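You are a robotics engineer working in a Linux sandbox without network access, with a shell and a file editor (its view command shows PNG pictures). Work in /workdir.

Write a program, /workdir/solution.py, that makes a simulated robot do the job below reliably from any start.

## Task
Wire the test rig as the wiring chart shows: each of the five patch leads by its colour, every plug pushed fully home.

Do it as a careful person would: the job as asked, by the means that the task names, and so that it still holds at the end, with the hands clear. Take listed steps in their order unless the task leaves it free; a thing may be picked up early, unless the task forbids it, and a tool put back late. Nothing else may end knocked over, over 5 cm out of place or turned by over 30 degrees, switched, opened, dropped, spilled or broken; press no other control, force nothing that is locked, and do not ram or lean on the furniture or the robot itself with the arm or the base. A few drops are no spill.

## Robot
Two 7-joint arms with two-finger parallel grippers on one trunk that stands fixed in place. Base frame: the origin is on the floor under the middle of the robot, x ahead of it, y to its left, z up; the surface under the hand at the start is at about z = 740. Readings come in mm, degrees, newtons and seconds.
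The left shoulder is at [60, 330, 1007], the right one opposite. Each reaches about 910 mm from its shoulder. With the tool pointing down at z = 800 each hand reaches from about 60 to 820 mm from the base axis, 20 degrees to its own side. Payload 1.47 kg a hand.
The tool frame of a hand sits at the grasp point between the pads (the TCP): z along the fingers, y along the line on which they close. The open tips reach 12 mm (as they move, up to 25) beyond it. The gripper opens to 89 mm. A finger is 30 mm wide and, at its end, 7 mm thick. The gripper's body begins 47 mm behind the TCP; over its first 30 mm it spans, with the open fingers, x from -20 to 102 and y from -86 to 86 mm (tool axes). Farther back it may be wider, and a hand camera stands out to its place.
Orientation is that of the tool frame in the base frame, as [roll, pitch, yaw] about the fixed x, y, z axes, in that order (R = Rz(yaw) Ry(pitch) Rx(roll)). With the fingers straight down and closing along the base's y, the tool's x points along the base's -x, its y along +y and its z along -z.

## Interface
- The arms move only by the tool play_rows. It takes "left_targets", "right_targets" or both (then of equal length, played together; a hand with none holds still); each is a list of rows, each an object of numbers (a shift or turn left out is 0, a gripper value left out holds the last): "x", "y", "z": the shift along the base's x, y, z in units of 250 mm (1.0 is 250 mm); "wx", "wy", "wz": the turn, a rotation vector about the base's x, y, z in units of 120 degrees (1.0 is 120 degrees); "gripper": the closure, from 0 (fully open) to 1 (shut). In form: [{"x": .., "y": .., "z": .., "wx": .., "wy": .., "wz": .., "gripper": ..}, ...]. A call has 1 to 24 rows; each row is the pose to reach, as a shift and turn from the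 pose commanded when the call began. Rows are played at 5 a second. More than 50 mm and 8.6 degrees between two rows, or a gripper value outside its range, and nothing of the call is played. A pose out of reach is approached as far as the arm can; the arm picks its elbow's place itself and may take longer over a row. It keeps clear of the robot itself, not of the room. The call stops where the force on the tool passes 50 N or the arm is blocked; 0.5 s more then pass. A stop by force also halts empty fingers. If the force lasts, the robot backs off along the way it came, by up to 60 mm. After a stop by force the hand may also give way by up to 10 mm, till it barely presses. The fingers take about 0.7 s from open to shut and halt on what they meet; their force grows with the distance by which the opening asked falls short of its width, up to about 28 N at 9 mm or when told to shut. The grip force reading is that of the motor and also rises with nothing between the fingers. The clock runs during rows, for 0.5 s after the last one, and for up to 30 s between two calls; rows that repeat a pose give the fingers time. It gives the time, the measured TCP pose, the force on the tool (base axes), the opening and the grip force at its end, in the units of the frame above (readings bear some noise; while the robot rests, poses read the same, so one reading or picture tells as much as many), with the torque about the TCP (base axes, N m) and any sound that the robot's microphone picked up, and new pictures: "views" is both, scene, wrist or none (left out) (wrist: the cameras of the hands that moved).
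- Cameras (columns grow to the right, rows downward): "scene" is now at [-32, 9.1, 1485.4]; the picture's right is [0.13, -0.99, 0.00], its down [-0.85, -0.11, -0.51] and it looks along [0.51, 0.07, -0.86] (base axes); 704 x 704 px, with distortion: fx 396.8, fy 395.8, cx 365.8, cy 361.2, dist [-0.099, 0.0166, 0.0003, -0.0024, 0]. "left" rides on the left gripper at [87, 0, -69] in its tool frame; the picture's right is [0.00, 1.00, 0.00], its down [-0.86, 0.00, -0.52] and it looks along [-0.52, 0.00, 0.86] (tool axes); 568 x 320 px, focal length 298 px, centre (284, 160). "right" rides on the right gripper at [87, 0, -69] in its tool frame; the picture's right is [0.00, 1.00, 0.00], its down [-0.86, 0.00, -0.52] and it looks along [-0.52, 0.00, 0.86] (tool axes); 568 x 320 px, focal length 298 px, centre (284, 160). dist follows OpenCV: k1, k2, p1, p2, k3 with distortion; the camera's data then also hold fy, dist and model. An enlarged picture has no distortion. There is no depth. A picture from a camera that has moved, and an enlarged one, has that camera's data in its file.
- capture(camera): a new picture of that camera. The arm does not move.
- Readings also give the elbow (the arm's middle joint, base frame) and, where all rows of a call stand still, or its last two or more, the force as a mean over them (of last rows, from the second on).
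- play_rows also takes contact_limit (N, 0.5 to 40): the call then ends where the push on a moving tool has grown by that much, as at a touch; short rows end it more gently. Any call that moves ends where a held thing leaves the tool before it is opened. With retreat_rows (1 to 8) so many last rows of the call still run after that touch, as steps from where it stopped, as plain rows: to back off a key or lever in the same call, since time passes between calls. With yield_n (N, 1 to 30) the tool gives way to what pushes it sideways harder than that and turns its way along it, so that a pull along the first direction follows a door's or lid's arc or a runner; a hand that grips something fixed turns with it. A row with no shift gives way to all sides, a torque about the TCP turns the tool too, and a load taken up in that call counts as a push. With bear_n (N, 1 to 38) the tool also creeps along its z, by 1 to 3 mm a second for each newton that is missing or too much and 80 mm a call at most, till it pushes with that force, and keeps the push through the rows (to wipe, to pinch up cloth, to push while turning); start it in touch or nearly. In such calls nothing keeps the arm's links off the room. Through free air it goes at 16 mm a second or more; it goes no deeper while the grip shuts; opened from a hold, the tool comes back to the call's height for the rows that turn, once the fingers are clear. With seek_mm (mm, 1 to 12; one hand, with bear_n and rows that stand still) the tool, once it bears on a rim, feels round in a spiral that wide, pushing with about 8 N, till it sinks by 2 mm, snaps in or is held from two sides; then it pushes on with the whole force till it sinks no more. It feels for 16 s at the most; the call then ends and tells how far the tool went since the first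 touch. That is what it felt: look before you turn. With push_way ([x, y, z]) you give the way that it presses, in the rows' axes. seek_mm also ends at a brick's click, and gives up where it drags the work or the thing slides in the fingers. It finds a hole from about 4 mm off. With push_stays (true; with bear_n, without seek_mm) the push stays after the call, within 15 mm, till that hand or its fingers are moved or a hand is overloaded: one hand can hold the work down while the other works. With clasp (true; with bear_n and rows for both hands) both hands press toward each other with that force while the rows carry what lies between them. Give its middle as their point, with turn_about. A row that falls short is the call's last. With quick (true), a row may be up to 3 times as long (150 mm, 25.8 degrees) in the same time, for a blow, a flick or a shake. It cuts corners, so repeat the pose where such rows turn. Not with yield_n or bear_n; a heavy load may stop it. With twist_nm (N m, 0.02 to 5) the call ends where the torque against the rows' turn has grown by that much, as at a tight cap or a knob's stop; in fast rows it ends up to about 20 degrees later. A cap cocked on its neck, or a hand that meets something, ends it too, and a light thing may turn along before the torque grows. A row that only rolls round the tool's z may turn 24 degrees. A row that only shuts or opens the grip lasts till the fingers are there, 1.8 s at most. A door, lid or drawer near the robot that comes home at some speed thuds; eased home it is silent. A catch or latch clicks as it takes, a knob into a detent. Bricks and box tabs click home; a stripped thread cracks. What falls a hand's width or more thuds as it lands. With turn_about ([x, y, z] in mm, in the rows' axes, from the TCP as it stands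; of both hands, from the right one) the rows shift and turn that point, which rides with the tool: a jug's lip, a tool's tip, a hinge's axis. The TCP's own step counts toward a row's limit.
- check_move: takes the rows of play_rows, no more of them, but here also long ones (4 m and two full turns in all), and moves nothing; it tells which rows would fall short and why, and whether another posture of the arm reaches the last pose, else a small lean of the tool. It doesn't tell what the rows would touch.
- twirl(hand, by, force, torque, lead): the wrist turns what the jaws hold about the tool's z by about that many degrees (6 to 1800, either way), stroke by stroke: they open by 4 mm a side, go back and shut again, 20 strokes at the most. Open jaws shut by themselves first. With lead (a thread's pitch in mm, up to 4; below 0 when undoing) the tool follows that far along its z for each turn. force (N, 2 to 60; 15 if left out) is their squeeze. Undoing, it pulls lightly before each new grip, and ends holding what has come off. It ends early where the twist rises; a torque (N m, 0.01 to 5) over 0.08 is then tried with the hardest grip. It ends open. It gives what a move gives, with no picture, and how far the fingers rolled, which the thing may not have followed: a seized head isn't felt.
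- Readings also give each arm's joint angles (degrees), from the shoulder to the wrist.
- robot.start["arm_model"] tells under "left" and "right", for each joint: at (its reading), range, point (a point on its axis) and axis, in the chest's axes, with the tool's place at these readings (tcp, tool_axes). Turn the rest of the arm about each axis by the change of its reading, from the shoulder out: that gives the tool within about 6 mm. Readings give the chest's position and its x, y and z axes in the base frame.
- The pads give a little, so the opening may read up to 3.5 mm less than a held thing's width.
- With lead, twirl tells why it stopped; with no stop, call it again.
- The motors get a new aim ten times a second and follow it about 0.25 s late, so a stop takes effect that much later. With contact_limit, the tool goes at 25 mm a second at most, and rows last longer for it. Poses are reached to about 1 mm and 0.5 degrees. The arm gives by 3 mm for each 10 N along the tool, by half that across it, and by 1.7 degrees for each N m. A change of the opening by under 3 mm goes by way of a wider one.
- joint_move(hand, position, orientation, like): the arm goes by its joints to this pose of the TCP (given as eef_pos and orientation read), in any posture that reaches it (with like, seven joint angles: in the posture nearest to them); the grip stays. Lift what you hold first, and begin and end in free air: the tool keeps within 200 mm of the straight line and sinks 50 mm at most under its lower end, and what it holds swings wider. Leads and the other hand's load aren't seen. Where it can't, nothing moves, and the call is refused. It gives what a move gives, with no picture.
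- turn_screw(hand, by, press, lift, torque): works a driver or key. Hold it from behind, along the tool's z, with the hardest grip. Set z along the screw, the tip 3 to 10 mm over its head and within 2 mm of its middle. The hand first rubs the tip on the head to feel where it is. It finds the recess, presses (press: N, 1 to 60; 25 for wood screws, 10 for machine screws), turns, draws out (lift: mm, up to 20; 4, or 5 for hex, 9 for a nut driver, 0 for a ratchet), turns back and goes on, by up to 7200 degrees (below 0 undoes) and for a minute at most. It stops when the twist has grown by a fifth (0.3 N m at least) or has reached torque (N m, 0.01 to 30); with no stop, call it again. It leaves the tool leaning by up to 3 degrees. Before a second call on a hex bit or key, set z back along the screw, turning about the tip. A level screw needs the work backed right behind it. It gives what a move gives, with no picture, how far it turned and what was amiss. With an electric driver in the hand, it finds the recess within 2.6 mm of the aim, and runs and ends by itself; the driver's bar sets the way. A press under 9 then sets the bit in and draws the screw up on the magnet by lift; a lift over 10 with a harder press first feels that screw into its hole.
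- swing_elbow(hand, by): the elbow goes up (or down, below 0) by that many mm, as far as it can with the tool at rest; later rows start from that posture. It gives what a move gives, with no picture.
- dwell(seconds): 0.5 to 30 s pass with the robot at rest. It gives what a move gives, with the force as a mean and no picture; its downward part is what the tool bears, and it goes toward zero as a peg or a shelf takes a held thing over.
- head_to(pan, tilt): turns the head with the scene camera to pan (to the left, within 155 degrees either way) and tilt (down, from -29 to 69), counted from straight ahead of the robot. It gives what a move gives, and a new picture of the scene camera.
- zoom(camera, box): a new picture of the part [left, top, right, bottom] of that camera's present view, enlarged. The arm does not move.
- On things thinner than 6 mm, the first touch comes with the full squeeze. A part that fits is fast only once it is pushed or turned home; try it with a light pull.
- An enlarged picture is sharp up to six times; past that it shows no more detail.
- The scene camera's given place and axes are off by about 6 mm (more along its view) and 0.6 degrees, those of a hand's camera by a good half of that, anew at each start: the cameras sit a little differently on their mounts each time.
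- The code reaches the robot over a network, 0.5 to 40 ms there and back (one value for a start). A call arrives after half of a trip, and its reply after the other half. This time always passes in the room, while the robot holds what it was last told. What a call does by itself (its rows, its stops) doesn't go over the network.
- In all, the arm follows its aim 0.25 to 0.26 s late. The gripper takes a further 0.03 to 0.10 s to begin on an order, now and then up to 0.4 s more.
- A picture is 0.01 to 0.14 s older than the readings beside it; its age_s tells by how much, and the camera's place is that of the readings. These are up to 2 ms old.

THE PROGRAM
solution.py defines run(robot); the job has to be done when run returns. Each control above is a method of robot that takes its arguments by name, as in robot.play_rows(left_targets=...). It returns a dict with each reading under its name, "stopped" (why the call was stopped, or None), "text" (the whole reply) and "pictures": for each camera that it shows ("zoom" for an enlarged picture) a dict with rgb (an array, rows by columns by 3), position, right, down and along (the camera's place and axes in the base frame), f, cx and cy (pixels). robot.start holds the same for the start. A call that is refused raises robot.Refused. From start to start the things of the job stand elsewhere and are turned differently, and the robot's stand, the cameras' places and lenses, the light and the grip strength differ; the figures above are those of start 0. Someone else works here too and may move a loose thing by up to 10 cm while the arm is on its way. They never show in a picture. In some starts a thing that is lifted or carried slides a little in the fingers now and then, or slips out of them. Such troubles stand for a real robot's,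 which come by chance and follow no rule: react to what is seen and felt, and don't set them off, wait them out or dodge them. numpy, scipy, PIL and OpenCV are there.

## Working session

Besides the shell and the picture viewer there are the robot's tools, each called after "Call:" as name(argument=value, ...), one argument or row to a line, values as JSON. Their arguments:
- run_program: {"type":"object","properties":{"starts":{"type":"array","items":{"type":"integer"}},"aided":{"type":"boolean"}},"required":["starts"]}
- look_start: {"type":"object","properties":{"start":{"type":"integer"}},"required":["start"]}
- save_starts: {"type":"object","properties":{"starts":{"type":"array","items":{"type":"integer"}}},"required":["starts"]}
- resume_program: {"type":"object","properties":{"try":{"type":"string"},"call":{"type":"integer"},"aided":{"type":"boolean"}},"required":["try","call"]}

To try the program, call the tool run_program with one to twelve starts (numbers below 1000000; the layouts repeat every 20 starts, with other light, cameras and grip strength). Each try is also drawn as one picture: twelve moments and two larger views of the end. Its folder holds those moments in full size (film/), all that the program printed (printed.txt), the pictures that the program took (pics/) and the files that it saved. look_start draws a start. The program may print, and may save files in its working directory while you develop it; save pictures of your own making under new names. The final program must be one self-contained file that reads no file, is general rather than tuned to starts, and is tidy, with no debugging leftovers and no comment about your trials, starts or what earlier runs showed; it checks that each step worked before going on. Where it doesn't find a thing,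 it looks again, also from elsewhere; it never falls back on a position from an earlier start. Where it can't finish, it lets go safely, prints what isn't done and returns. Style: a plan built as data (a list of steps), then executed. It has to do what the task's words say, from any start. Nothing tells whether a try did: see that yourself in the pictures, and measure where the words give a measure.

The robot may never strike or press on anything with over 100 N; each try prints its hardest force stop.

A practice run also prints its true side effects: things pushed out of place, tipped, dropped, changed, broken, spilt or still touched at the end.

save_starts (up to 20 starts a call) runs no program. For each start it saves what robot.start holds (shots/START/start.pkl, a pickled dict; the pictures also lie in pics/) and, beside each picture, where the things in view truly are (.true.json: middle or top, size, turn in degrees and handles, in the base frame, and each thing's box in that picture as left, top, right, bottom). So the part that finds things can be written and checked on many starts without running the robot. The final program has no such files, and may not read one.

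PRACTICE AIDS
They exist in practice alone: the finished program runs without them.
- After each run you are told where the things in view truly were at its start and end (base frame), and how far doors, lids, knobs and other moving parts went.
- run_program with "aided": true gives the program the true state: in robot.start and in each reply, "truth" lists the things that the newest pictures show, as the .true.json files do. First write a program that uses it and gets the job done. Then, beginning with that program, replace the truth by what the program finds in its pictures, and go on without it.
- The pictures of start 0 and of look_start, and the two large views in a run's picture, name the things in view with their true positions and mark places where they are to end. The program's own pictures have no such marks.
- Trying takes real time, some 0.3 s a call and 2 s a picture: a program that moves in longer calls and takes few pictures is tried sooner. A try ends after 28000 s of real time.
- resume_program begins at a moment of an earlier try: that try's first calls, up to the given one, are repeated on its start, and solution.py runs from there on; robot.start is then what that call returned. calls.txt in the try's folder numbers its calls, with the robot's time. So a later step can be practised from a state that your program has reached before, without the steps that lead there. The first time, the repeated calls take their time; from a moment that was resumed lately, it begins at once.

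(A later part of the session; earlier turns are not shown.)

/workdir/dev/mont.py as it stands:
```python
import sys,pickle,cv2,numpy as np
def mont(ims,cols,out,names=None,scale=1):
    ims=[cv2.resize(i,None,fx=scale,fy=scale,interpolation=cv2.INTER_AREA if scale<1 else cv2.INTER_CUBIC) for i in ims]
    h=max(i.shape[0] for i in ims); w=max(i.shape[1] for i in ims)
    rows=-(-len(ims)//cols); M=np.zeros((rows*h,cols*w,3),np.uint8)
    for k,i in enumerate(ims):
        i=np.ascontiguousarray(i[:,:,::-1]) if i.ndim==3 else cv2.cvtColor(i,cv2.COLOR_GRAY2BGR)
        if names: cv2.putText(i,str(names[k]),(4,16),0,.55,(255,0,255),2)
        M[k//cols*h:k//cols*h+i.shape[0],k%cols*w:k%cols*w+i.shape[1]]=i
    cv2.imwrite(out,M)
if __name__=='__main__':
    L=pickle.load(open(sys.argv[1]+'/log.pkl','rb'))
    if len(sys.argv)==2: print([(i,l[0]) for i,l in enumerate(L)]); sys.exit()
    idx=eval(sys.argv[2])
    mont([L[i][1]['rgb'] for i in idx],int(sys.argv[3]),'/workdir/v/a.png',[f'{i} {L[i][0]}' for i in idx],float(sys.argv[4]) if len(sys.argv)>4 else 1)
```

```bash
cd /workdir; cat src/c_move.py
```

```text
# ---------------------------------------------------------------- the hands

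def other_hand(hand):
    return "right" if hand == "left" else "left"


def tool_frame(pose):
    return Frame(np.array(pose[:3], float), Rotation.from_euler("ZXY", pose[3:], degrees=True).as_matrix() @ DOWN)


def tool_pose(hand, frame):
    """A tool frame as a pose whose yaw lies on the side to which that wrist turns freely."""
    yaw, roll, lean = Rotation.from_matrix(frame.axes @ DOWN).as_euler("ZXY", degrees=True)
    return np.array([*frame.at, SIDE[hand] * ((SIDE[hand] * yaw + 70) % 360 - 70), roll, lean])


def shifted(pose, by):
    return pose + np.append(by, np.zeros(3))


def drawn_back(pose, distance):
    """A pose moved back along the fingers."""
    return shifted(pose, -distance * tool_frame(pose).axes[:, 2])


def at_height(pose, z):
    return np.array([*pose[:2], z, *pose[3:]])


def eased(start, end, count):
    """Poses from one to another, with a gentle start and end."""
    return [start + (end - start) * (1 - np.cos(np.pi * k / count)) / 2 for k in range(1, count + 1)]


def grip_frame(slant, depth):
    """A plug in the tool frame.  It lies at a slant to the pads' end, which stays behind the body's
    front face and reaches past the plug's axis by depth."""
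    axes = turn([0, 90 - slant, 0])
    ahead = 3.5 - FRONT - 2 * PAD_CORNER[0] * np.cos(np.radians(slant))
    return Frame(PAD_CORNER + axes @ [depth, 0, ahead], axes)


def finger_boxes(width):
    boxes = []
    for box in FINGER_BOXES:
        corners = np.array(box, float) + [0, width / 2, 0]
        boxes += [np.sort(corners * [1, sign, 1], axis=0) for sign in (1, -1)]
    return boxes


@lru_cache(maxsize=None)
def gripper_points(width):
    grids = [np.meshgrid(*(np.linspace(a, b, int((b - a) / 11) + 2) for a, b in zip(*box)))
             for box in finger_boxes(width) + HAND_BOXES]
    return np.concatenate([np.reshape(grid, (3, -1)).T for grid in grids])


def collides(poses, width, obstacles):
    points = np.concatenate([outward(tool_frame(pose), gripper_points(width)) for pose in poses])
    for box in obstacles:
        local = inward(box.frame, points)
        if np.all((local > box.low) & (local < box.high), axis=1).any():
            return True
    return False


class Body:
    """The robot's arms and head, with its latest readings."""

    def __init__(self, robot):
        self.robot, self.state = robot, robot.start
        self.sounds, self.at_rest = "", True

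    def call(self, control, **arguments):
        try:
            reply = getattr(self.robot, control)(**arguments)
        except self.robot.Refused as reason:
            raise Trouble(f"{control} was refused: {reason}")
        self.sounds += "".join(line for line in reply["text"].splitlines() if line.startswith("heard"))
        if "left_eef_pos" in reply:
            self.state, self.at_rest = reply, False
        return reply

    def rest(self):
        """Let the last move die away."""
        if not self.at_rest:
            self.call("dwell", seconds=0.5)
            self.at_rest = True

    def frame(self, hand):
        axes = Rotation.from_euler("xyz", self.state[f"{hand}_orientation"], degrees=True).as_matrix()
        return Frame(np.array(self.state[f"{hand}_eef_pos"], float), axes)

    def pose(self, hand):
        return tool_pose(hand, self.frame(hand))

    def width(self, hand):
        return self.state[f"{hand}_width"]

    def wound_up(self, hand):
        strays = np.abs(np.subtract(self.state[f"{hand}_joint angles"], EASY_POSTURE))
        return np.any(strays[[0, 2, 4]] > (50, 55, 100))

    def holds(self, hand):
        return 6 < self.width(hand) < 20 and self.state[f"{hand}_finger_force"] > 12

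    def rows(self, hand, poses, step, sweep):
        """Rows through poses from where the hand is, each with the number of the pose it leads to."""
        start, last, rows = self.frame(hand), self.pose(hand), []
        for number, pose in enumerate(poses):
            way = pose - last
            count = max(1, int(np.ceil(max(np.linalg.norm(way[:3]) / step, np.abs(way[3:]).sum() / sweep))))
            for k in range(1, count + 1):
                frame = tool_frame(last + way * k / count)
                spin = Rotation.from_matrix(frame.axes @ start.axes.T).as_rotvec(degrees=True)
                values = np.append((frame.at - start.at) / 250, spin / 120).tolist()
                rows.append((number, dict(zip(("x", "y", "z", "wx", "wy", "wz"), values))))
            last = pose
        return rows

    def can_reach(self, hand, poses):
        rows = [row for _, row in self.rows(hand, poses, 300, 50)]
        try:
            return "every row is in reach" in self.robot.check_move(**{f"{hand}_targets": rows})["text"]
        except self.robot.Refused:
            return False

    def move(self, hand, *poses, step=45.0, opening=None, touch=None):
        """Go through poses.  With touch (N), stop at a contact and tell whether there was one."""
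        options = {"contact_limit": touch} if touch else {}
        grip = {} if opening is None else {"gripper": 1 - opening / 89}
        held = self.holds(hand) and opening is None
        for _ in range(6):
            rows = self.rows(hand, poses, step, 8.0)
            self.call("play_rows", **{f"{hand}_targets": [{**row, **grip} for _, row in rows[:24]]}, **options)
            if held and not self.holds(hand):
                raise Trouble("the plug left the fingers")
            if self.state["stopped"] or len(rows) <= 24:
                break
            poses = poses[rows[24][0]:]
        if self.state["stopped"] and touch:
            return True
        if self.state["stopped"] or np.linalg.norm(self.frame(hand).at - poses[-1][:3]) > 15:
            raise Trouble(f"the {hand} hand did not arrive: {self.state['stopped']}")
        return False

    def settle(self, hand, local, target, tolerance):
        """Work off what a move left of the way, till a point of the tool is at a target."""
        for _ in range(4):
            miss = target - outward(self.frame(hand), local)
            if np.linalg.norm(miss * [1, 1, 0.4]) < tolerance:
                return
            self.move(hand, shifted(self.pose(hand), 0.7 * miss))

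    def unwind(self, hand, pose):
        """Go through free air to a pose, in a posture far from the joints' ends."""
        frame = tool_frame(pose)
        self.call("joint_move", hand=hand, position=frame.at.tolist(), like=EASY_POSTURE,
                  orientation=Rotation.from_matrix(frame.axes).as_euler("xyz", degrees=True).tolist())

    def grip(self, hand, opening):
        self.call("play_rows", **{f"{hand}_targets": [{"gripper": 1 - opening / 89}] * 2})

    def press(self, hand, force):
        self.call("play_rows", **{f"{hand}_targets": [{"z": 0.0}] * 8}, bear_n=force, push_way=[0, 0, -1])


class Eyes:
    """The three cameras, with what is known of their mounts and their colour casts."""

    def __init__(self, body):
        self.body, self.pictures = body, dict(body.state["pictures"])
        self.mounts = {hand: within(body.frame(hand), camera_frame(self.pictures[hand])) for hand in SIDE}
        self.errors = {camera: np.zeros(6) for camera in self.pictures}
        self.greys = {camera: np.full(3, 150.0) for camera in self.pictures}

    def turn_head(self, point):
        x, y, z = point - self.pictures["scene"]["position"]
        pan, tilt = np.degrees([np.arctan2(y, x), np.arctan2(-z, np.hypot(x, y))])
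        self.pictures["scene"] = self.body.call("head_to", pan=float(pan), tilt=float(min(tilt, 68)))["pictures"]["scene"]

    def aim(self, hand, point, distance, yaw, roll, lean):
        """The pose at which a hand's camera faces a point from a distance."""
        camera = attached(tool_frame([0, 0, 0, yaw, roll, lean]), self.mounts[hand])
        return np.array([*(point - outward(camera, distance * UP)), yaw, roll, lean])

    def look(self, camera, point, span):
        """A view enlarged round a point so that its height spans that many mm there."""
        self.body.rest()
        whole = self.pictures[camera]
        frame = camera_frame(whole) if camera == "scene" else attached(self.body.frame(camera), self.mounts[camera])
        size = np.array(whole["rgb"].shape[1::-1])
        x, y, z = inward(nudged(frame, self.errors[camera]), point)
        half = size / 2 * np.clip(span * whole["f"] / z / size[1], 1 / 6, 0.98)
        middle = np.clip(np.array([whole["cx"], whole["cy"]]) + whole["f"] * np.array([x, y]) / z, half, size - half)
        box = np.round(np.append(middle - half, middle + half)).astype(int).tolist()
        picture = self.body.call("zoom", camera=camera, box=box)["pictures"]["zoom"]
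        return View(picture, self.errors[camera], self.greys[camera])
```

```bash
cd /workdir; head -c 29000 src/d_job.py
```

```text
# ---------------------------------------------------------------- the job

class Job:
    """What is known of the bench, and the steps of the plan."""

    def __init__(self, robot):
        self.body = Body(robot)
        self.eyes = Eyes(self.body)
        self.rig = self.chart = None
        self.sightings, self.overview = [], []
        self.wiring = {}        # socket: the colour it is to get
        self.seated = {}        # socket: the colour that is in it
        self.entered = set()    # the sockets into which a pin has gone
        self.hints = {}         # colour: where a loose plug of it was laid
        self.grips = {}         # hand: the plug that it holds, in the tool frame

    # ------------------------------------------------------------ getting about

    def socket(self, name):
        return outward(self.rig, SOCKETS[name])

    def chart_box(self):
        board = attached(self.chart, Frame(np.zeros(3), turn([0, CHART_LEAN, 0])))
        return Box(board, (-8, -CHART_HALF_WIDTH - 8, -20), (60, CHART_HALF_WIDTH + 8, CHART_HEIGHT + 8))

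    def obstacles(self, plug_at):
        """What a hand has to keep off while it works on the plug at a point."""
        boxes = [Box(self.rig, (-2000, -2000, -100), (2000, 2000, 0)), self.chart_box()]
        boxes += [Box(self.rig, *corners) for corners in RIG_BOXES]
        return boxes + [Box(Frame(point, self.rig.axes), (-9, -9, 0), (9, 9, 48)) for point in map(self.socket, self.seated)
                        if np.linalg.norm((point - plug_at)[:2]) > 5]

    def route(self, hand, pose):
        """Poses that lead up, across over everything, and down to a pose."""
        ends = (self.body.pose(hand), pose)
        return [at_height(end, max(end[2], TRAVEL_Z)) for end in ends] + [pose]

    def travel(self, hand, pose, opening=None):
        route = self.route(hand, pose)
        start = self.body.pose(hand)
        self.body.move(hand, *[p for p in route[:2] if p[2] > TRAVEL_Z - 1 and
                               min(np.abs(p - start).max(), np.abs(p - pose).max()) > 10], pose, opening=opening)

    def stand_by_pose(self, hand):
        """Beside the rig, out of the head's view, with the hand's camera on the sockets."""
        return np.array([*outward(self.rig, [-60, 370 * SIDE[hand], 170]), 0, -50 * SIDE[hand], 0])

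    def stands_by(self, hand):
        return self.rig and np.abs(self.body.pose(hand) - self.stand_by_pose(hand)).max() < 8

    def stand_by(self, hand):
        if not self.stands_by(hand):
            if self.body.wound_up(hand):
                self.park(hand)
            self.travel(hand, self.stand_by_pose(hand))

    def park(self, hand):
        """Go high up at the robot's side, and bring the arm into an easy posture."""
        pose = np.array([330, 450 * SIDE[hand], 1060, 0, 0, 0])
        with suppress(Trouble):
            self.travel(hand, pose)
        self.body.unwind(hand, pose)

    def hand_for(self, *places):
        """The hand on the side of some places, once the other one is out of its way."""
        hand = "left" if inward(self.rig, places)[:, 1].sum() > 0 else "right"
        self.stand_by(other_hand(hand))
        if self.body.wound_up(hand):
            self.park(hand)
        return hand

    # ------------------------------------------------------------ the rig and the chart

    def learn_grey(self, camera, views):
        samples = [view.colours(pixels[view.shows(pixels, 2)])[0] for view in views
                   for pixels in [view.pixels(outward(self.rig, GREY_SPOTS))] if view.shows(pixels, 2).any()]
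        self.eyes.greys[camera] = self.eyes.greys[camera] * np.median(np.concatenate(samples), axis=0)

    def sight_rig(self, camera, point, span):
        view = self.eyes.look(camera, point, span)
        rig, _ = match_rig(view, self.rig, (15, 15, 3))
        numbers, pixels = sight_rings(view, rig)
        self.sightings.append((camera, view, numbers, pixels))
        return view, len(numbers)

    def adjust(self):
        self.rig, errors = adjust(self.rig, self.sightings)
        self.eyes.errors.update(errors)

    def find_rig(self):
        for y in (0, 300, -300):
            ahead = standing(440, y, TABLE_Z, 0)
            self.eyes.turn_head(ahead.at)
            rig, fit = match_rig(self.eyes.look("scene", ahead.at + 55 * UP, 800), ahead, (150, 220, 30))
            if fit > 0.35:
                self.rig, self.sightings = rig, []
                self.eyes.turn_head(rig.at)
                view, count = self.sight_rig("scene", rig.at + 55 * UP, 440)
                if count >= 6:
                    self.adjust()
                    return self.learn_grey("scene", [view])
        raise Trouble("the rig is not in sight")

    def read_chart(self):
        chart = attached(self.rig, standing(190, 0, 0, 0))
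        for span, reach in ((800, (100, 250, 21)), (480, (15, 15, 3))):
            view = self.eyes.look("scene", outward(chart, 188 * CHART_UP), span)
            chart, fit = match_chart(view, chart, reach)
        leads = read_wiring(view, chart)
        if fit < 0.3 or any(len(sockets) != 2 for sockets in leads.values()):
            raise Trouble("the chart cannot be read")
        self.chart = chart
        self.wiring = {socket: colour for colour, sockets in leads.items() for socket in sockets}

    def calibrate(self, hand):
        """Measure how a hand's camera sits, from views of the sockets."""
        side, views, count = SIDE[hand], [], 0
        for place, distance, angles in CALIBRATION_VIEWS:
            point = outward(self.rig, np.multiply(place, [1, side, 1]))
            self.body.move(hand, self.eyes.aim(hand, point, distance, *np.multiply(angles, [side, side, 1])))
            view, seen = self.sight_rig(hand, point, 0.7 * distance)
            views.append(view)
            count += seen
        self.stand_by(hand)
        if count < 15:
            raise Trouble(f"the {hand} camera sees too few sockets")
        self.adjust()
        self.sight_rig(hand, self.rig.at + 60 * UP, 200)
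        self.adjust()
        self.learn_grey(hand, views)

    def follow_rig(self):
        """Take the rig's new place if it has been moved."""
        view = self.eyes.look("scene", self.rig.at + 55 * UP, 620)
        (near, near_fit), (far, far_fit) = (match_rig(view, self.rig, reach) for reach in ((0, 0, 0), (110, 110, 15)))
        rig, fit = (far, far_fit) if far_fit > near_fit + 0.1 else (near, near_fit)
        if fit > 0.25 and np.abs(outward(rig, SOCKET_POINTS) - outward(self.rig, SOCKET_POINTS)).max() > 3.5:
            self.rig = rig

    # ------------------------------------------------------------ finding plugs

    def look_round(self):
        for hand in SIDE:
            self.stand_by(hand)
        self.follow_rig()
        self.overview = [self.eyes.look("scene", outward(self.rig, [-30, 290 * side, 0]), 680) for side in (1, -1)]

    def likely_places(self, colour):
        """Where the head's pictures show something like a loose plug, the likeliest first."""
        doubtful = ([Box(self.rig, *corners) for corners in RIG_BOXES]
                    + [Box(tool_frame(self.stand_by_pose(hand)), *HAND_BOUNDS) for hand in SIDE])
        found = []
        for view in self.overview:
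            for score, pixel, _ in plug_spots(view, colour, view.scale(self.rig.at)):
                eye, way = view.ray(pixel)
                place = eye + way * (TABLE_Z + 12 - eye[2]) / way[2]
                x, y, _ = inward(self.rig, place)
                if -280 < x < 200 and abs(y) < 600 and crossings(self.chart_box(), eye, place) > 1:
                    found.append((score - 0.5 * any(crossings(box, eye, place) < 1 for box in doubtful), place))
        places = []
        for _, place in sorted(found, key=lambda f: -f[0]):
            if all(np.linalg.norm(place - other) > 70 for other in places):
                places.append(place)
        return places

    def places(self, colour):
        yield from [self.hints.pop(colour)] if colour in self.hints else self.likely_places(colour)[:1]
        self.look_round()
        yield from self.likely_places(colour)[:4]
        for x, y in product((-150, 30), (0, 300, -300)):
            yield outward(self.rig, [x, y, 12])

    def two_views(self, hand, place, back, lean, span):
        """A place as a hand sees it from two sides, or no views if it is out of reach."""
        poses = [np.array([place[0] - back, place[1] + y * SIDE[hand], TRAVEL_Z, 0, 0, lean]) for y in (80, -50)]
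        views = []
        for pose in poses if self.body.can_reach(hand, poses) else []:
            self.travel(hand, pose, 89)
            views.append(self.eyes.look(hand, place, span))
            views[-1].fingers = self.fingers(hand)
        return views

    def loose(self, plug):
        """Whether a plug is neither one that stands in a socket nor just a socket's ring."""
        gaps = np.linalg.norm(outward(self.rig, SOCKET_POINTS) + 8 * UP - plug.at, axis=1)
        return abs(plug.axes[2, 2]) < 0.6 or gaps.min() > 18

    def find_plugs(self, colour, socket):
        """The loose plugs of a colour at the first place that has any, and the hand that saw them."""
        for place in self.places(colour):
            hand = self.hand_for(place, self.socket(socket))
            views = self.two_views(hand, place, 55, 10, 240)
            plugs = list(filter(self.loose, stereo_plugs(views, colour, place))) if views else []
            if plugs:
                break
        return hand, sorted(plugs, key=lambda plug: sum(clutter(view, plug) for view in views))

    def check_socket(self, views, socket):
        """Note whether the views show a socket's plug home.  Gives the plug if it stands there."""
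        point, colour = self.socket(socket), self.wiring[socket]
        plug = standing_plug(views, colour, point)
        self.seated.pop(socket, None)
        if plug and plug.at[2] - FRONT - point[2] < 1.6:
            self.seated[socket] = colour
        return plug

    def inspect(self):
        """Look whether the plugs are still home."""
        for hand in SIDE:
            self.stand_by(hand)
        self.follow_rig()
        views = [self.eyes.look(camera, outward(self.rig, [-15, y * side, 80]), span)
                 for hand, side in SIDE.items() for camera, y, span in (("scene", 100, 230), (hand, 70, 170))]
        for socket in list(self.seated):
            self.check_socket(views, socket)

    # ------------------------------------------------------------ taking a plug

    def grasps(self, hand, plug, slants):
        """Ways to take a plug as (cost, grip, pose), the best first."""
        level = along(plug.at, plug.axes[:, 2])
        roll = heading(within(level, plug))
        ways = []
        for slant, depth, spin in product(slants, (8, 6, 4), range(-180, 180, 10)):
            grip = grip_frame(slant, depth)
            pose = tool_pose(hand, carrier(nudged(level, [0, 0, 0, 0, 0, spin]), grip))
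            if abs(pose[4]) < 40 and -45 < pose[5] < 68:
                skew = abs((spin - roll + 45) % 90 - 45)
                cost = (abs(slant - slants[0]) / 8 + (8 - depth) / 4 + abs(pose[4]) / 15 + (skew / 12) ** 2
                        + abs(pose[3]) / 60)
                ways.append((cost, grip, pose))
        return sorted(ways, key=lambda way: way[0])

    def free_grasp(self, hand, plug, slants, opening):
        """The best (grip, pose) for a plug that is free and in reach, or None."""
        lowest = min(pin_tip(plug)[2] - 1, plug.at[2] - np.abs(plug.axes[2]) @ BODY)
        ground = Box(standing(*plug.at[:2], min(lowest, plug.at[2] - 6.5), 0), (-60, -60, -20), (60, 60, 0))
        obstacles = self.obstacles(plug.at) + [ground]
        free = (way for way in self.grasps(hand, plug, slants)
                if not collides([drawn_back(way[2], d) for d in (0, 25, STAND_OFF)], opening, obstacles))
        for _, grip, pose in islice(free, 4):
            if self.body.can_reach(hand, [drawn_back(pose, STAND_OFF), pose]):
                return grip, pose
        return None

    def take(self, hand, plugs, colour, slants):
        """Take the first of some plugs that a hand can get at.  Tells whether there was one."""
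        for plug in plugs:
            opening = 22 if abs(plug.axes[2, 2]) < 0.15 else 30
            way = self.free_grasp(hand, plug, slants, opening)
            if way:
                self.stand_by(other_hand(hand))
                self.travel(hand, drawn_back(way[1], STAND_OFF), opening)
                plug = self.sight_plug(hand, plug, colour)
                self.close_on(hand, plug, *(self.free_grasp(hand, plug, slants, opening) or way))
                return True
        return False

    def fingers(self, hand):
        return [Box(self.body.frame(hand), *box) for box in finger_boxes(self.body.width(hand))]

    def sight_plug(self, hand, plug, colour):
        view = self.eyes.look(hand, plug.at, 90)
        view.fingers = self.fingers(hand)
        plug, shares = fit_plug([view], plug, colour, slack=(1.5, 1.5, 1.5, 4, 4, 8))
        if shares[0] < 0.35:
            raise Trouble(f"the {colour} plug is no longer in its place")
        return plug

    def close_on(self, hand, plug, grip, pose):
        """Come down on a plug in the plane of the pads, and grip it."""
        across = tool_frame(pose).axes[:, 1]
        lift = 8 * unit(UP - across[2] * across)
        near = shifted(pose, lift)
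        self.body.move(hand, drawn_back(near, 25), near, step=15)
        self.body.settle(hand, grip.at, outward(tool_frame(near), grip.at), 1.0)
        self.body.move(hand, shifted(self.body.pose(hand), -lift), step=2, touch=3)
        self.body.grip(hand, 0)
        if not self.body.holds(hand):
            raise Trouble("the fingers missed the plug")
        self.grips[hand] = Frame(within(self.body.frame(hand), plug).at * [1, 0, 1], grip.axes)

    def let_go(self, hand):
        self.body.grip(hand, 24)
        self.body.move(hand, drawn_back(self.body.pose(hand), 60), step=15)

    def put_down(self, hand):
        """Lay the held plug on the free table before the rig."""
        start = self.body.pose(hand)
        y = np.clip(inward(self.rig, start[:3])[1], -60, 60)
        over = np.array([*outward(self.rig, [-190, y, 170]), 0, 0, 10])
        self.body.move(hand, at_height(start, max(start[2] + 40, over[2])), over, shifted(over, -90 * UP), step=15)
        self.body.move(hand, shifted(over, -145 * UP), step=4, touch=4)
        self.let_go(hand)

    def lay_other_end(self, hand, colour, socket):
        """Lift the lead till its other plug hangs free, and lower that onto the table before the rig."""
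        start = self.body.pose(hand)
        y = SOCKETS[socket][1] - 110 * np.sign(SOCKETS[socket][1])
        lean = self.upright(hand, self.rig.at, 0, 0)[5] + 30
        for x in (-235, -215, -190):
            over = np.array([*outward(self.rig, [x, y + 40 * SIDE[hand], 350]), -30 * SIDE[hand], 0, lean])
            top, low = np.array([start[0] - 70, start[1], over[2], 0, 0, lean]), shifted(over, -105 * UP)
            if self.body.can_reach(hand, [top, over, low]):
                break
        self.body.move(hand, shifted(start, 20 * UP), *eased(shifted(start, 20 * UP), top, 21))
        self.body.move(hand, *eased(top, over, 15))
        self.body.move(hand, *eased(over, low, 16))
        self.hints[colour] = outward(self.rig, [-160, y, 20])

    # ------------------------------------------------------------ plugging in

    def upright(self, hand, point, yaw, height):
        """The pose that holds the plug pin down with its front face at a height over a point."""
        plug = Frame(point + (FRONT + height) * UP, turn(UP * yaw) @ DOWN)
        return tool_pose(hand, carrier(plug, self.grips[hand]))

    def way_in(self, hand, socket):
        """A free yaw for a socket, and the poses that lead to the hover over it."""
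        point = self.socket(socket)
        obstacles = self.obstacles(point)
        for (back, rise), yaw in product(((70, 10), (10, 70)), (0, 15, -15, 30, -30, 45, -45, 65, 90)):
            yaw = heading(self.rig) + SIDE[hand] * yaw
            home, hover = (self.upright(hand, point, yaw, height) for height in (0, HOVER))
            gate = shifted(hover, turn(UP * yaw) @ [-back, 0, rise])
            if not collides([home, hover, (hover + gate) / 2, gate, drawn_back(home, 30)], 24, obstacles):
                if self.body.can_reach(hand, [gate, hover, home]):
                    return yaw, [gate, hover]
        raise Trouble(f"the hand has no room at {socket}")

    def sight_grip(self, hand, colour, socket):
        """Measure how the plug lies in the fingers, from both hands and against the socket's ring."""
        point = self.socket(socket)
        views = [self.eyes.look(camera, point + 38 * UP, 100) for camera in (hand, other_hand(hand))]
        for view in views:
            view.fingers = self.fingers(hand)
            ring = ring_centre(view, point, 4)
            if ring is not None:
                view.camera = view.camera._replace(at=view.camera.at + point - ring)
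        tool = self.body.frame(hand)
        prior = attached(tool, self.grips[hand])
        plug, shares = held_plug(views, colour, prior, self.body.width(hand))
        if shares.min() < 0.3:
            raise Trouble(f"the {colour} plug cannot be made out in the fingers")
        plug = within(tool, plug)
        sideways = unit(np.cross([0, 1, 0], plug.axes[:, 2]))
        self.grips[hand] = Frame(plug.at, np.stack([sideways, np.cross(plug.axes[:, 2], sideways), plug.axes[:, 2]], 1))

    def enter(self, hand, colour, socket):
        """Carry the held plug to a socket and bring its pin into the hole."""
        point, start = self.socket(socket), self.body.pose(hand)
        yaw, (gate, hover) = self.way_in(hand, socket)
        rise = [shifted(start, 30 * UP), np.append(start[:2], gate[2:])] if start[2] < gate[2] else []
        self.body.move(hand, *rise, gate, hover, step=20)
        for aim in AIMS:
            self.sight_grip(hand, colour, socket)
            if collides([self.upright(hand, point, yaw, PIN / 2)], 14, self.obstacles(point)):
                raise Trouble(f"the {colour} plug has slid too far in the fingers")
            target, tip = point + [*aim, 0], pin_tip(self.grips[hand])
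            self.body.move(hand, self.upright(hand, target, yaw, PIN + 4), step=10)
            self.body.settle(hand, tip, target + 4 * UP, 0.7)
            self.body.move(hand, shifted(self.body.pose(hand), -13 * UP), step=1.5, touch=6)
            if outward(self.body.frame(hand), tip)[2] < point[2] - 3:
                self.entered.add(socket)
                return
            self.body.move(hand, self.upright(hand, point, yaw, HOVER), step=10)
        raise Trouble(f"the {colour} plug does not enter {socket}")

    def push_home(self, hand, colour, socket):
        self.body.sounds = ""
        for force in (20, 25):
            if "snap" not in self.body.sounds:
                self.body.press(hand, force)
        self.let_go(hand)
        if "snap" not in self.body.sounds:
            raise Trouble(f"the {colour} plug did not snap into {socket}")
        self.seated[socket] = colour

    def examine(self, socket):
        """Look closely at a socket.  Gives the hand that looked, and the plug if it stands there."""
        point = self.socket(socket)
        hand = self.hand_for(point)
        views = self.two_views(hand, point + 20 * UP, 110, -5, 90)
        return hand, views and self.check_socket(views, socket)

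    def lay_again(self, colour, socket):
        """Draw a lead's plug out of its socket, to bring the other end within reach."""
        hand, plug = self.examine(socket)
        if plug and self.take(hand, [plug], colour, LEANING_SLANTS):
            self.seated.pop(socket, None)
            self.body.move(hand, shifted(self.body.pose(hand), 25 * UP), step=4)
            self.lay_other_end(hand, colour, socket)
            self.enter(hand, colour, socket)
            self.push_home(hand, colour, socket)

    def fetch(self, colour, socket):
        """Take a loose plug so that it can be put in, and give the hand that holds it."""
        hand, plugs = self.find_plugs(colour, socket)
        for slants, hand in product((LEANING_SLANTS, UPRIGHT_SLANTS), (hand, other_hand(hand))):
            if self.take(hand, plugs, colour, slants):
                if slants == LEANING_SLANTS:
                    return hand
                raise Trouble(f"the {colour} plug has to be laid down afresh")
        for other in [name for name in self.seated if self.seated[name] == colour]:
            self.lay_again(colour, other)
        raise Trouble(f"no loose {colour} plug was within reach")

    def connect(self, colour, socket):
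        if socket in self.entered:
            hand, plug = self.examine(socket)
            if plug and socket not in self.seated:
                if not self.take(hand, [plug], colour, LEANING_SLANTS):
                    raise Trouble(f"the {colour} plug stands high in {socket}, out of the fingers' reach")
                self.push_home(hand, colour, socket)
        if socket not in self.seated:
            hand = self.fetch(colour, socket)
            if colour not in self.seated.values():
                self.lay_other_end(hand, colour, socket)
            self.enter(hand, colour, socket)
            self.push_home(hand, colour, socket)

    def recover(self):
        """After a trouble: put down what is held, and take the hands out of the way."""
        self.overview = []
        for hand in SIDE:
            with suppress(Trouble):
                if self.body.holds(hand):
                    self.put_down(hand)
            with suppress(Trouble):
                if not self.stands_by(hand):
                    with suppress(Trouble):
                        self.let_go(hand)
                    self.park(hand)

    def wiring_plan(self):
        """The leads from the back of the rig to its front, each from its outer socket inward."""
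        def order(socket):
            lead = [SOCKETS[name][0] for name, colour in self.wiring.items() if colour == self.wiring[socket]]
            return -sum(lead), self.wiring[socket], -abs(SOCKETS[socket][1])
        return [("connect", self.wiring[socket], socket) for socket in sorted(self.wiring, key=order)
                if socket not in self.seated]


PREPARATION = [("park", "left"), ("park", "right"), ("find_rig",), ("read_chart",), ("calibrate", "left"),
               ("calibrate", "right"), ("look_round",)]
ATTEMPTS, ROUNDS = 3, 3


def attempt(job, name, *arguments):
    """Carry out a step, again if need be.  Tells whether it worked."""
    for _ in range(ATTEMPTS):
        try:
            getattr(job, name)(*arguments)
            return True
        except Trouble as trouble:
            print(f"{name} {' '.join(arguments)}: {trouble}")
            job.recover()
    return False


def run(robot):
    job = Job(robot)
    if not all(attempt(job, *step) for step in PREPARATION):
        print("Not done: no lead is connected.")
        return
    for _ in range(ROUNDS):
        plan = job.wiring_plan()
        if plan:
            for step in plan + [("inspect",)]:
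                attempt(job, *step)
    missing = [f"{colour} to {socket}" for _, colour, socket in job.wiring_plan()]
    print(f"Not done: {', '.join(missing)}." if missing else "All five leads are connected.")
```

```bash
cd /workdir; cat dev/wrap.py; cat dev/build.sh; cat dev/brief.sh; cat dev/ed.py; cat dev/resume.py; ls dev runs; ls runs/015*
```

```text
# ================================================================ development logging
import pickle as _pickle, time as _time, traceback as _tb
_D = dict(job=None, log=[], n=0, truth=[], ims=[], cpu=0)
def _desc(p):
    e = p.axes[:, 2]; q = along(p.at, e)
    return (f"c{outward(p,[0,0,3]).round(1).tolist()} psi {np.degrees(np.arctan2(-e[1],-e[0])):.0f} tilt {90-np.degrees(np.arcsin(-e[2])):.1f} "
            f"roll {(heading(within(q,p))+45)%90-45:.0f}")
def _true(colour, at=None):
    T = [t for t in _D['truth'] if t['name'] == colour + ' banana plug']
    if at is not None and T: T = [min(T, key=lambda t: np.linalg.norm(np.array(t['centre']) - at))]
    return [(t['centre'], t.get('yaw'), t.get('tilt')) for t in T]
def _overlay(view, plug, colour, text='', size=260, mm=36):
    c = view.pixels(outward(plug, [0, 0, 3])); k = size / 2 / (mm * view.scale(plug.at))
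    M = np.array([[k, 0, size / 2 - k * c[0]], [0, k, size / 2 - k * c[1]]])
    im = cv2.warpAffine(np.clip(view.image * 150, 0, 255).astype(np.uint8), M, (size, size), flags=cv2.INTER_CUBIC)
    P, n, f, w = find_edges(view, plug, colour, 1.5)
    for a, ww, ff in zip(view.pixels(P), w, f):
        q = M @ np.append(a, 1); cv2.circle(im, (int(q[0] * 16), int(q[1] * 16)), 14, (0, 255, 255) if ww > .5 and abs(ff) < .6 else (255, 0, 255), -1, cv2.LINE_AA, 4)
    q = M @ np.append(view.pixels(pin_tip(plug)), 1); cv2.circle(im, (int(q[0] * 16), int(q[1] * 16)), 30, (255, 255, 0), 1, cv2.LINE_AA, 4)
    cv2.putText(im, text, (3, 13), 0, .42, (255, 255, 255), 1, cv2.LINE_AA)
    return im
_call0 = Body.call
def _call(self, control, **kw):
    r = _D['reply'] = _call0(self, control, **kw); _D['n'] += 1
    if r.get('truth'): 
        names = {t['name'] for t in r['truth']}
        _D['truth'] = r['truth'] + [t for t in _D['truth'] if t['name'] not in names]
    if control in ('play_rows', 'joint_move'):
        h = kw.get('hand') or ('left' if 'left_targets' in kw else 'right')
        extra = [l for l in r['text'].split('\n') if not l.startswith(('left_', 'right_', 'chest', 'head', 'clock', 'left j', 'right j', 'stops so'))]
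        if VERBOSE or extra:
            print(f"    {r['clock']:.1f} {h[0]} n{len(kw.get(h+'_targets',[]))}", self.pose(h).round(1).tolist(), 'F', r.get(h+'_mean force', r[h+'_contact_force']), 'w', self.width(h), r[h + '_finger_force'],
                  'q', np.round(r[h + '_joint angles']).astype(int).tolist(), 'el', round(r[h + '_elbow'][2]), ' | '.join(extra).replace('the force on the tool changed by as much as was asked','touch').split('; the commanded')[0][:170])
    return r
Body.call = _call
_reach0 = Body.can_reach
def _reach(self, hand, poses):
    ok = _reach0(self, hand, poses)
    if not ok: print('   cannot reach', hand, poses[-1].round(0).tolist())
    return ok
Body.can_reach = _reach
_look0 = Eyes.look
def _look(self, camera, point, span):
    v = _look0(self, camera, point, span); s = self.body.state
    v.index = len(_D['log'])
    _D['log'].append((camera, _D['reply']['pictures']['zoom'], {k: x for k, x in s.items() if k != 'pictures'},
                      dict(error=self.errors[camera], grey=self.greys[camera], point=point, step=_D.get('step'), grips={k: tuple(g) for k, g in _D['job'].grips.items()}, rig=_D['job'].rig and tuple(_D['job'].rig), truth=_D['truth'], seated=dict(_D['job'].seated))))
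    return v
Eyes.look = _look
_stereo0 = stereo_plugs
def stereo_plugs(views, colour, near):
    R = _stereo0(views, colour, near)
    print(f'  stereo #{views[0].index}', colour, near.round(0).tolist(), 'true', _true(colour))
    for p in R:
        sh = [round(outline_share(v, p, colour), 2) for v in views]
        print('     found', _desc(p), sh, 'clutter', round(float(sum(clutter(v, p) for v in views)), 3))
        _D['ims'] += [_overlay(v, p, colour, f'#{v.index} stereo {s}') for v, s in zip(views, sh)]
    return R
_fit0 = fit_plug
def fit_plug(views, plug, colour, *a, **k):
    r = _fit0(views, plug, colour, *a, **k); _D['fit'] = (views, colour, r); return r
def _wrap(name, after=None):
    f0 = getattr(Job, name)
    def f(self, *a, **k):
        _D['job'] = self
        if name in ('connect', 'calibrate', 'find_rig', 'read_chart', 'inspect', 'recover', 'look_round', 'park', 'examine', 'lay_again', 'put_down'):
            if name in ('connect', 'calibrate', 'inspect'): _D['step'] = (name, *a)
            if name in ('connect', 'inspect'): _snapshot(self, (name, *a))
            print(f"{self.body.state.get('clock')} call {_D['n']} == {name} {a} cpu {_time.process_time():.0f}")
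        try: r = f0(self, *a, **k)
        finally:
            if after: after(self, *a)
        return r
    setattr(Job, name, f)
def _a_rig(s, *a):
    if s.rig: print('  rig', s.rig.at.round(1), round(heading(s.rig), 2), {k: e.round(2).tolist() for k, e in s.eyes.errors.items()}, [(c, len(n)) for c, _, n, _ in s.sightings], {k: g.round().tolist() for k, g in s.eyes.greys.items()})
def _a_chart(s, *a):
    if s.chart: print('  chart', s.chart.at.round(0), round(heading(s.chart), 1), s.wiring)
def _a_plug(s, hand, plug, colour):
    views, _, (p, sh) = _D['fit']; _D['colour'] = colour
    print(f'  refit #{views[0].index}', _desc(p), sh.round(2), 'true', _true(colour, p.at))
    _D['ims'] += [_overlay(v, p, colour, f'#{v.index} pre {x:.2f}') for v, x in zip(views, sh)]
def _a_close(s, hand, plug, grip, pose):
    _snapshot(s, ('closed', hand, _D['colour']))
    print('  closed', hand, 'pose', pose.round(0).tolist(), 'nominal', grip.at.round(1), 'held', hand in s.grips and s.grips[hand].at.round(1), 'w', s.body.width(hand), 'true', _true(_D['colour'], plug.at))
_stand0 = standing_plug
def standing_plug(views, colour, socket):
    p = _stand0(views, colour, socket)
    print(f'  standing #{views[0].index}', colour, p and ((p.at - socket - FRONT * UP).round(1).tolist(), [round(outline_share(v, p, colour), 2) for v in views]))
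    _D['ims'] += [_overlay(v, p or Frame(socket + FRONT * UP, DOWN), colour, f'#{v.index} stand {bool(p)}') for v in views]
    return p
_settle0 = Body.settle
def _settle(self, hand, local, target, tol):
    n = _D['n']; _settle0(self, hand, local, target, tol); _D['tip'] = (hand, local, target)
    if tol < 1: print('   settled', _D['n'] - n, (outward(self.frame(hand), local) - target).round(1))
Body.settle = _settle
_move0 = Body.move
def _move(self, hand, *p, **k):
    r = _move0(self, hand, *p, **k)
    if k.get('touch') == 6: print('   probe', r, (outward(self.frame(hand), _D['tip'][1]) - _D['tip'][2] + 4 * UP).round(1))
    return r
Body.move = _move
def _a_grip(s, hand, colour, socket):
    views = _D['fit'][0]; g = s.grips[hand]; p = attached(s.body.frame(hand), g); sh = [outline_share(v, p, colour) for v in views]
    print(f'  grip #{views[0].index}', _desc(p), np.round(sh, 2), 'true', _true(colour, p.at), 'held', g.at.round(1), 'slant', round(np.degrees(np.arctan2(g.axes[2, 2], g.axes[0, 2])), 1),
          'anchors', [(v.camera.at - nudged(v.given, s.eyes.errors[c]).at).round(1).tolist() for v, c in zip(views, (hand, other_hand(hand)))])
    _D['ims'] += [_overlay(v, p, colour, f'#{v.index} grip {x:.2f}') for v, x in zip(views, sh)]
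def _a_connect(s, colour, socket): print('  after', socket, s.socket(socket).round(1), _true(colour))
for _n, _a in dict(find_rig=_a_rig, calibrate=_a_rig, read_chart=_a_chart, sight_plug=_a_plug, close_on=_a_close, follow_rig=lambda s: print('  rig now', s.rig.at.round(1), round(heading(s.rig), 2)), park=None, examine=None, lay_again=None, put_down=None, sight_grip=_a_grip, connect=_a_connect, recover=None, look_round=None, inspect=None).items():
    if hasattr(Job, _n): _wrap(_n, _a)
def _snapshot(job, label):
    e = job.eyes
    pics = {k: {**{a: b for a, b in p.items() if a != 'rgb'}, 'shape': p['rgb'].shape} for k, p in e.pictures.items()}
    _D.setdefault('states', []).append(dict(label=label, clock=job.body.state.get('clock'), state=_pickle.dumps(dict(
        pics=pics, mounts={k: tuple(m) for k, m in e.mounts.items()}, errors=e.errors, greys=e.greys, rig=tuple(job.rig), chart=tuple(job.chart), wiring=job.wiring,
        seated=job.seated, entered=job.entered, hints=job.hints, grips={k: tuple(m) for k, m in job.grips.items()}, body={k: v for k, v in job.body.state.items() if k not in ('pictures', 'truth')}))))
def _restore(robot, blob):
    s = _pickle.loads(blob); start = robot.start
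    pics = {k: {**p, 'rgb': np.zeros(p['shape'], np.uint8)} for k, p in s['pics'].items()}
    robot.start = {**s['body'], **start, 'pictures': pics}
    job = _D['job'] = Job(robot); e = job.eyes
    e.mounts = {k: Frame(*m) for k, m in s['mounts'].items()}; e.errors, e.greys = s['errors'], s['greys']
    job.rig, job.chart = Frame(*s['rig']), Frame(*s['chart']); job.grips = {k: Frame(*m) for k, m in s['grips'].items()}
    job.wiring, job.seated, job.entered, job.hints = s['wiring'], s['seated'], s['entered'], s['hints']
    return job
_recover0 = Job.recover
def _recover(self):
    _D['troubles'] = _D.get('troubles', 0) + 1
    if _D['troubles'] > globals().get('MAX_TROUBLES', 5): raise RuntimeError('too many troubles')
    _recover0(self)
Job.recover = _recover
_run0 = run
def run(robot):
    try: (globals().get('experiment') or _run0)(robot)
    except Exception: print(_tb.format_exc())
    _pickle.dump(_D['log'], open('log.pkl', 'wb')); _pickle.dump(_D.get('states'), open('states.pkl', 'wb'))
    ims = _D['ims']
    for k in range(0, len(ims), 28):
        part = ims[k:k + 28] + [0 * ims[0]] * (-len(ims[k:k + 28]) % 7)
        cv2.imwrite(f'fits{k // 28}.png', np.vstack([np.hstack(part[i:i + 7]) for i in range(0, len(part), 7)])[:, :, ::-1])
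    print('calls', _D['n'], 'pictures', len(_D['log']), 'cpu', round(_time.process_time()))
#!/bin/bash
# build.sh final | dev [verbose] [experiment file]
cd /workdir
cat src/a_head.py src/b_see.py src/c_move.py src/d_job.py > solution.py
if [ "$1" != final ]; then echo "VERBOSE = ${2:-0}" >> solution.py; cat dev/wrap.py >> solution.py; [ -n "$3" ] && cat "$3" >> solution.py; fi
python3 -c "import solution"
#!/bin/bash
# short view of a run's log
grep -v "refit #\|settled\|heard: snap\|standing #\|rig now\|^  rig \|^  chart\|^    *found\|  closed \|probe False\|^  File\|^    [a-z~]" /workdir/runs/$1/printed.txt | cut -c1-${2:-190}
def sub(path, old, new):
    path={'a':'src/a_head.py','b':'src/b_see.py','c':'src/c_move.py','d':'src/d_job.py','w':'dev/wrap.py'}.get(path,path)
    s=open('/workdir/'+path).read(); assert s.count(old)==1, (path, s.count(old), old); open('/workdir/'+path,'w').write(s.replace(old,new))
def cut(path, start, end, new):
    path={'a':'src/a_head.py','b':'src/b_see.py','c':'src/c_move.py','d':'src/d_job.py','w':'dev/wrap.py'}.get(path,path)
    s=open('/workdir/'+path).read(); a=s.index(start); b=s.index(end,a); open('/workdir/'+path,'w').write(s[:a]+new+s[b:])
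import sys,pickle
run=sys.argv[1]; S=pickle.load(open(f'/workdir/runs/{run}/states.pkl','rb'))
calls=[l.split() for l in open(f'/workdir/runs/{run}/calls.txt') if l[0].isdigit()]
def call(s): return [c[0] for c in calls if abs(float(c[1])-s['clock'])<.11 and c[3] in ('play_rows','joint_move')]
if len(sys.argv)==2:
    for k,s in enumerate(S): print(k,s['label'],s['clock'],call(s))
else:
    s=S[int(sys.argv[2])]; print(s['label'],'resume at call',call(s))
    open('/workdir/dev/eR.py','w').write(f"BLOB = {s['state']!r}\n"+open(sys.argv[3]).read())
dev:
ba.py
base.py
brief.sh
build.sh
ch.py
col.py
e1.py
e2.py
e3.py
e4.py
eR.py
ed.py
mont.py
o.py
resume.py
t1.py
t10.py
t11.py
t12.py
t13.py
t14.py
t15.py
t16.py
t2.py
t3.py
t4.py
t5.py
t6.py
t7.py
t8.py
t9.py
tri.py
viz.py
wrap.py

runs:
002_start0
003_start0
004_start0
005_start0
005_start17
005_start7
006_start0
007_start0
008_start0
009_start0
010_start0
011_start0
012_start0
013_start0
014_start14
015_start22
015_start37
runs/015_start22:
calls.txt
film
film.png
fits0.png
fits1.png
fits2.png
fits3.png
fits4.png
log.pkl
pics
printed.txt
solution.py
states.pkl

runs/015_start37:
calls.txt
film
film.png
fits0.png
fits1.png
fits2.png
fits3.png
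fits4.png
fits5.png
fits6.png
log.pkl
pics
printed.txt
solution.py
states.pkl
```

```bash
cd /workdir; cat dev/viz.py; cat dev/t11.py; cat dev/t15.py; cat dev/t9.py; nproc; free -g
```

```text
import sys,pickle,time; sys.path.insert(0,'/workdir/dev')
from mont import mont
for f in ('src/a_head','src/b_see','src/c_move','src/d_job'): exec(open(f'/workdir/{f}.py').read(),globals())
_w=open('/workdir/dev/wrap.py').read(); exec(_w[:_w.index('_call0 =')],globals())
desc,overlay=_desc,_overlay
def load(run): return pickle.load(open(f'/workdir/runs/{run}/log.pkl','rb'))
def toolf(s,h): return Frame(np.array(s[h+'_eef_pos']),Rotation.from_euler('xyz',s[h+'_orientation'],degrees=True).as_matrix())
def V(L,i,hand=None):
    c,p,s,m=L[i]; v=View(p,m['error'],m['grey']); v.index=i
    if hand: v.fingers=[Box(toolf(s,hand),*b) for b in finger_boxes(s[hand+'_width'])]
    return v
import viz,sys,re
from viz import *
run=sys.argv[1]
L=load(run); ims=[]
for line in open(f'/workdir/runs/{run}/printed.txt'):
    k=re.match(r'\s+stereo #(\d+) (\w+) (\[.*?\])',line)
    if not k: continue
    i,col,near=int(k[1]),k[2],np.array(eval(k[3]))
    if len(sys.argv)>2 and i not in eval(sys.argv[2]): continue
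    vs=[V(L,j,L[j][0]) for j in (i,i+1)]
    t=time.time(); R=stereo_plugs(vs,col,near)
    T=[t for t in L[i+1][3]['truth'] if t['name']==col+' banana plug']
    print(i,col,near,[(t['centre'],t['tilt']) for t in T],round(time.time()-t,1))
    for p in R:
        print('    ',desc(p),[round(outline_share(v,p,col),2) for v in vs])
        ims+=[overlay(v,p,col,f'{i}',size=190) for v in vs]
mont(ims,10,'v/a.png')
import viz,sys
from viz import *
L=load(sys.argv[1]); sets=eval(sys.argv[2]); ims=[]
W={'SUPPLY +':'red','BRIDGE DC +':'red','SUPPLY -':'black','BRIDGE DC -':'black','SUPPLY EARTH':'green','BRIDGE EARTH':'green','BRIDGE OUT A':'yellow','LOAD 10 OHM':'yellow','BRIDGE OUT B':'blue','LOAD COM':'blue'}
for idx in sets:
    m=L[idx[-1]][3]; rig=Frame(*m['rig']); vs=[V(L,i) for i in idx]
    for name,col in W.items():
        pt=outward(rig,SOCKETS[name])
        T=[t['centre'] for t in m['truth'] if t['name']==col+' banana plug' and np.linalg.norm(t['centre']-pt)<25]
        use=[v for v in vs if v.shows(v.pixels(pt+20*UP),10)]
        if not T or not use: continue
        p=standing_plug(use,col,pt)
        if not p: print(idx,name,None); continue
        print(idx,f'{name:14}',(p.at-pt-FRONT*UP).round(1),'true',round(T[0][2]-752-SOCKETS[name][2]),[(v.index,round(outline_share(v,p,col),2)) for v in use])
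        ims+=[overlay(v,p,col,f'{v.index} {name}',size=190,mm=28) for v in use]
mont(ims[:60],10,'v/a.png')
from viz import *
L=load(sys.argv[1]); ims=[]
for i in eval(sys.argv[2]):
    v=V(L,i); rig=Frame(*L[i][3]['rig']); im=L[i][1]['rgb'].copy()
    for col in COLOURS:
        t=time.time(); S=plug_spots(v,col,v.scale(rig.at))
        for sc,px,way in S:
            eye,d=v.ray(px); pl=inward(rig,eye+d*(752-eye[2])/d[2])
            c=dict(red=(255,0,0),green=(0,255,0),blue=(0,100,255),yellow=(255,255,0),black=(255,0,255))[col]
            cv2.line(im,tuple(px.astype(int)),tuple((px+way*25).astype(int)),c,1); cv2.putText(im,'%.2f'%sc,tuple((px+[5,0]).astype(int)),0,.4,c,1)
        print(i,col,len(S),round(time.time()-t,2))
    ims.append(im)
mont(ims,2,'v/a.png',scale=1.3)
2
               total        used        free      shared  buff/cache   available
Mem:               3           0           3           0           0           3
Swap:              0           0           0
```

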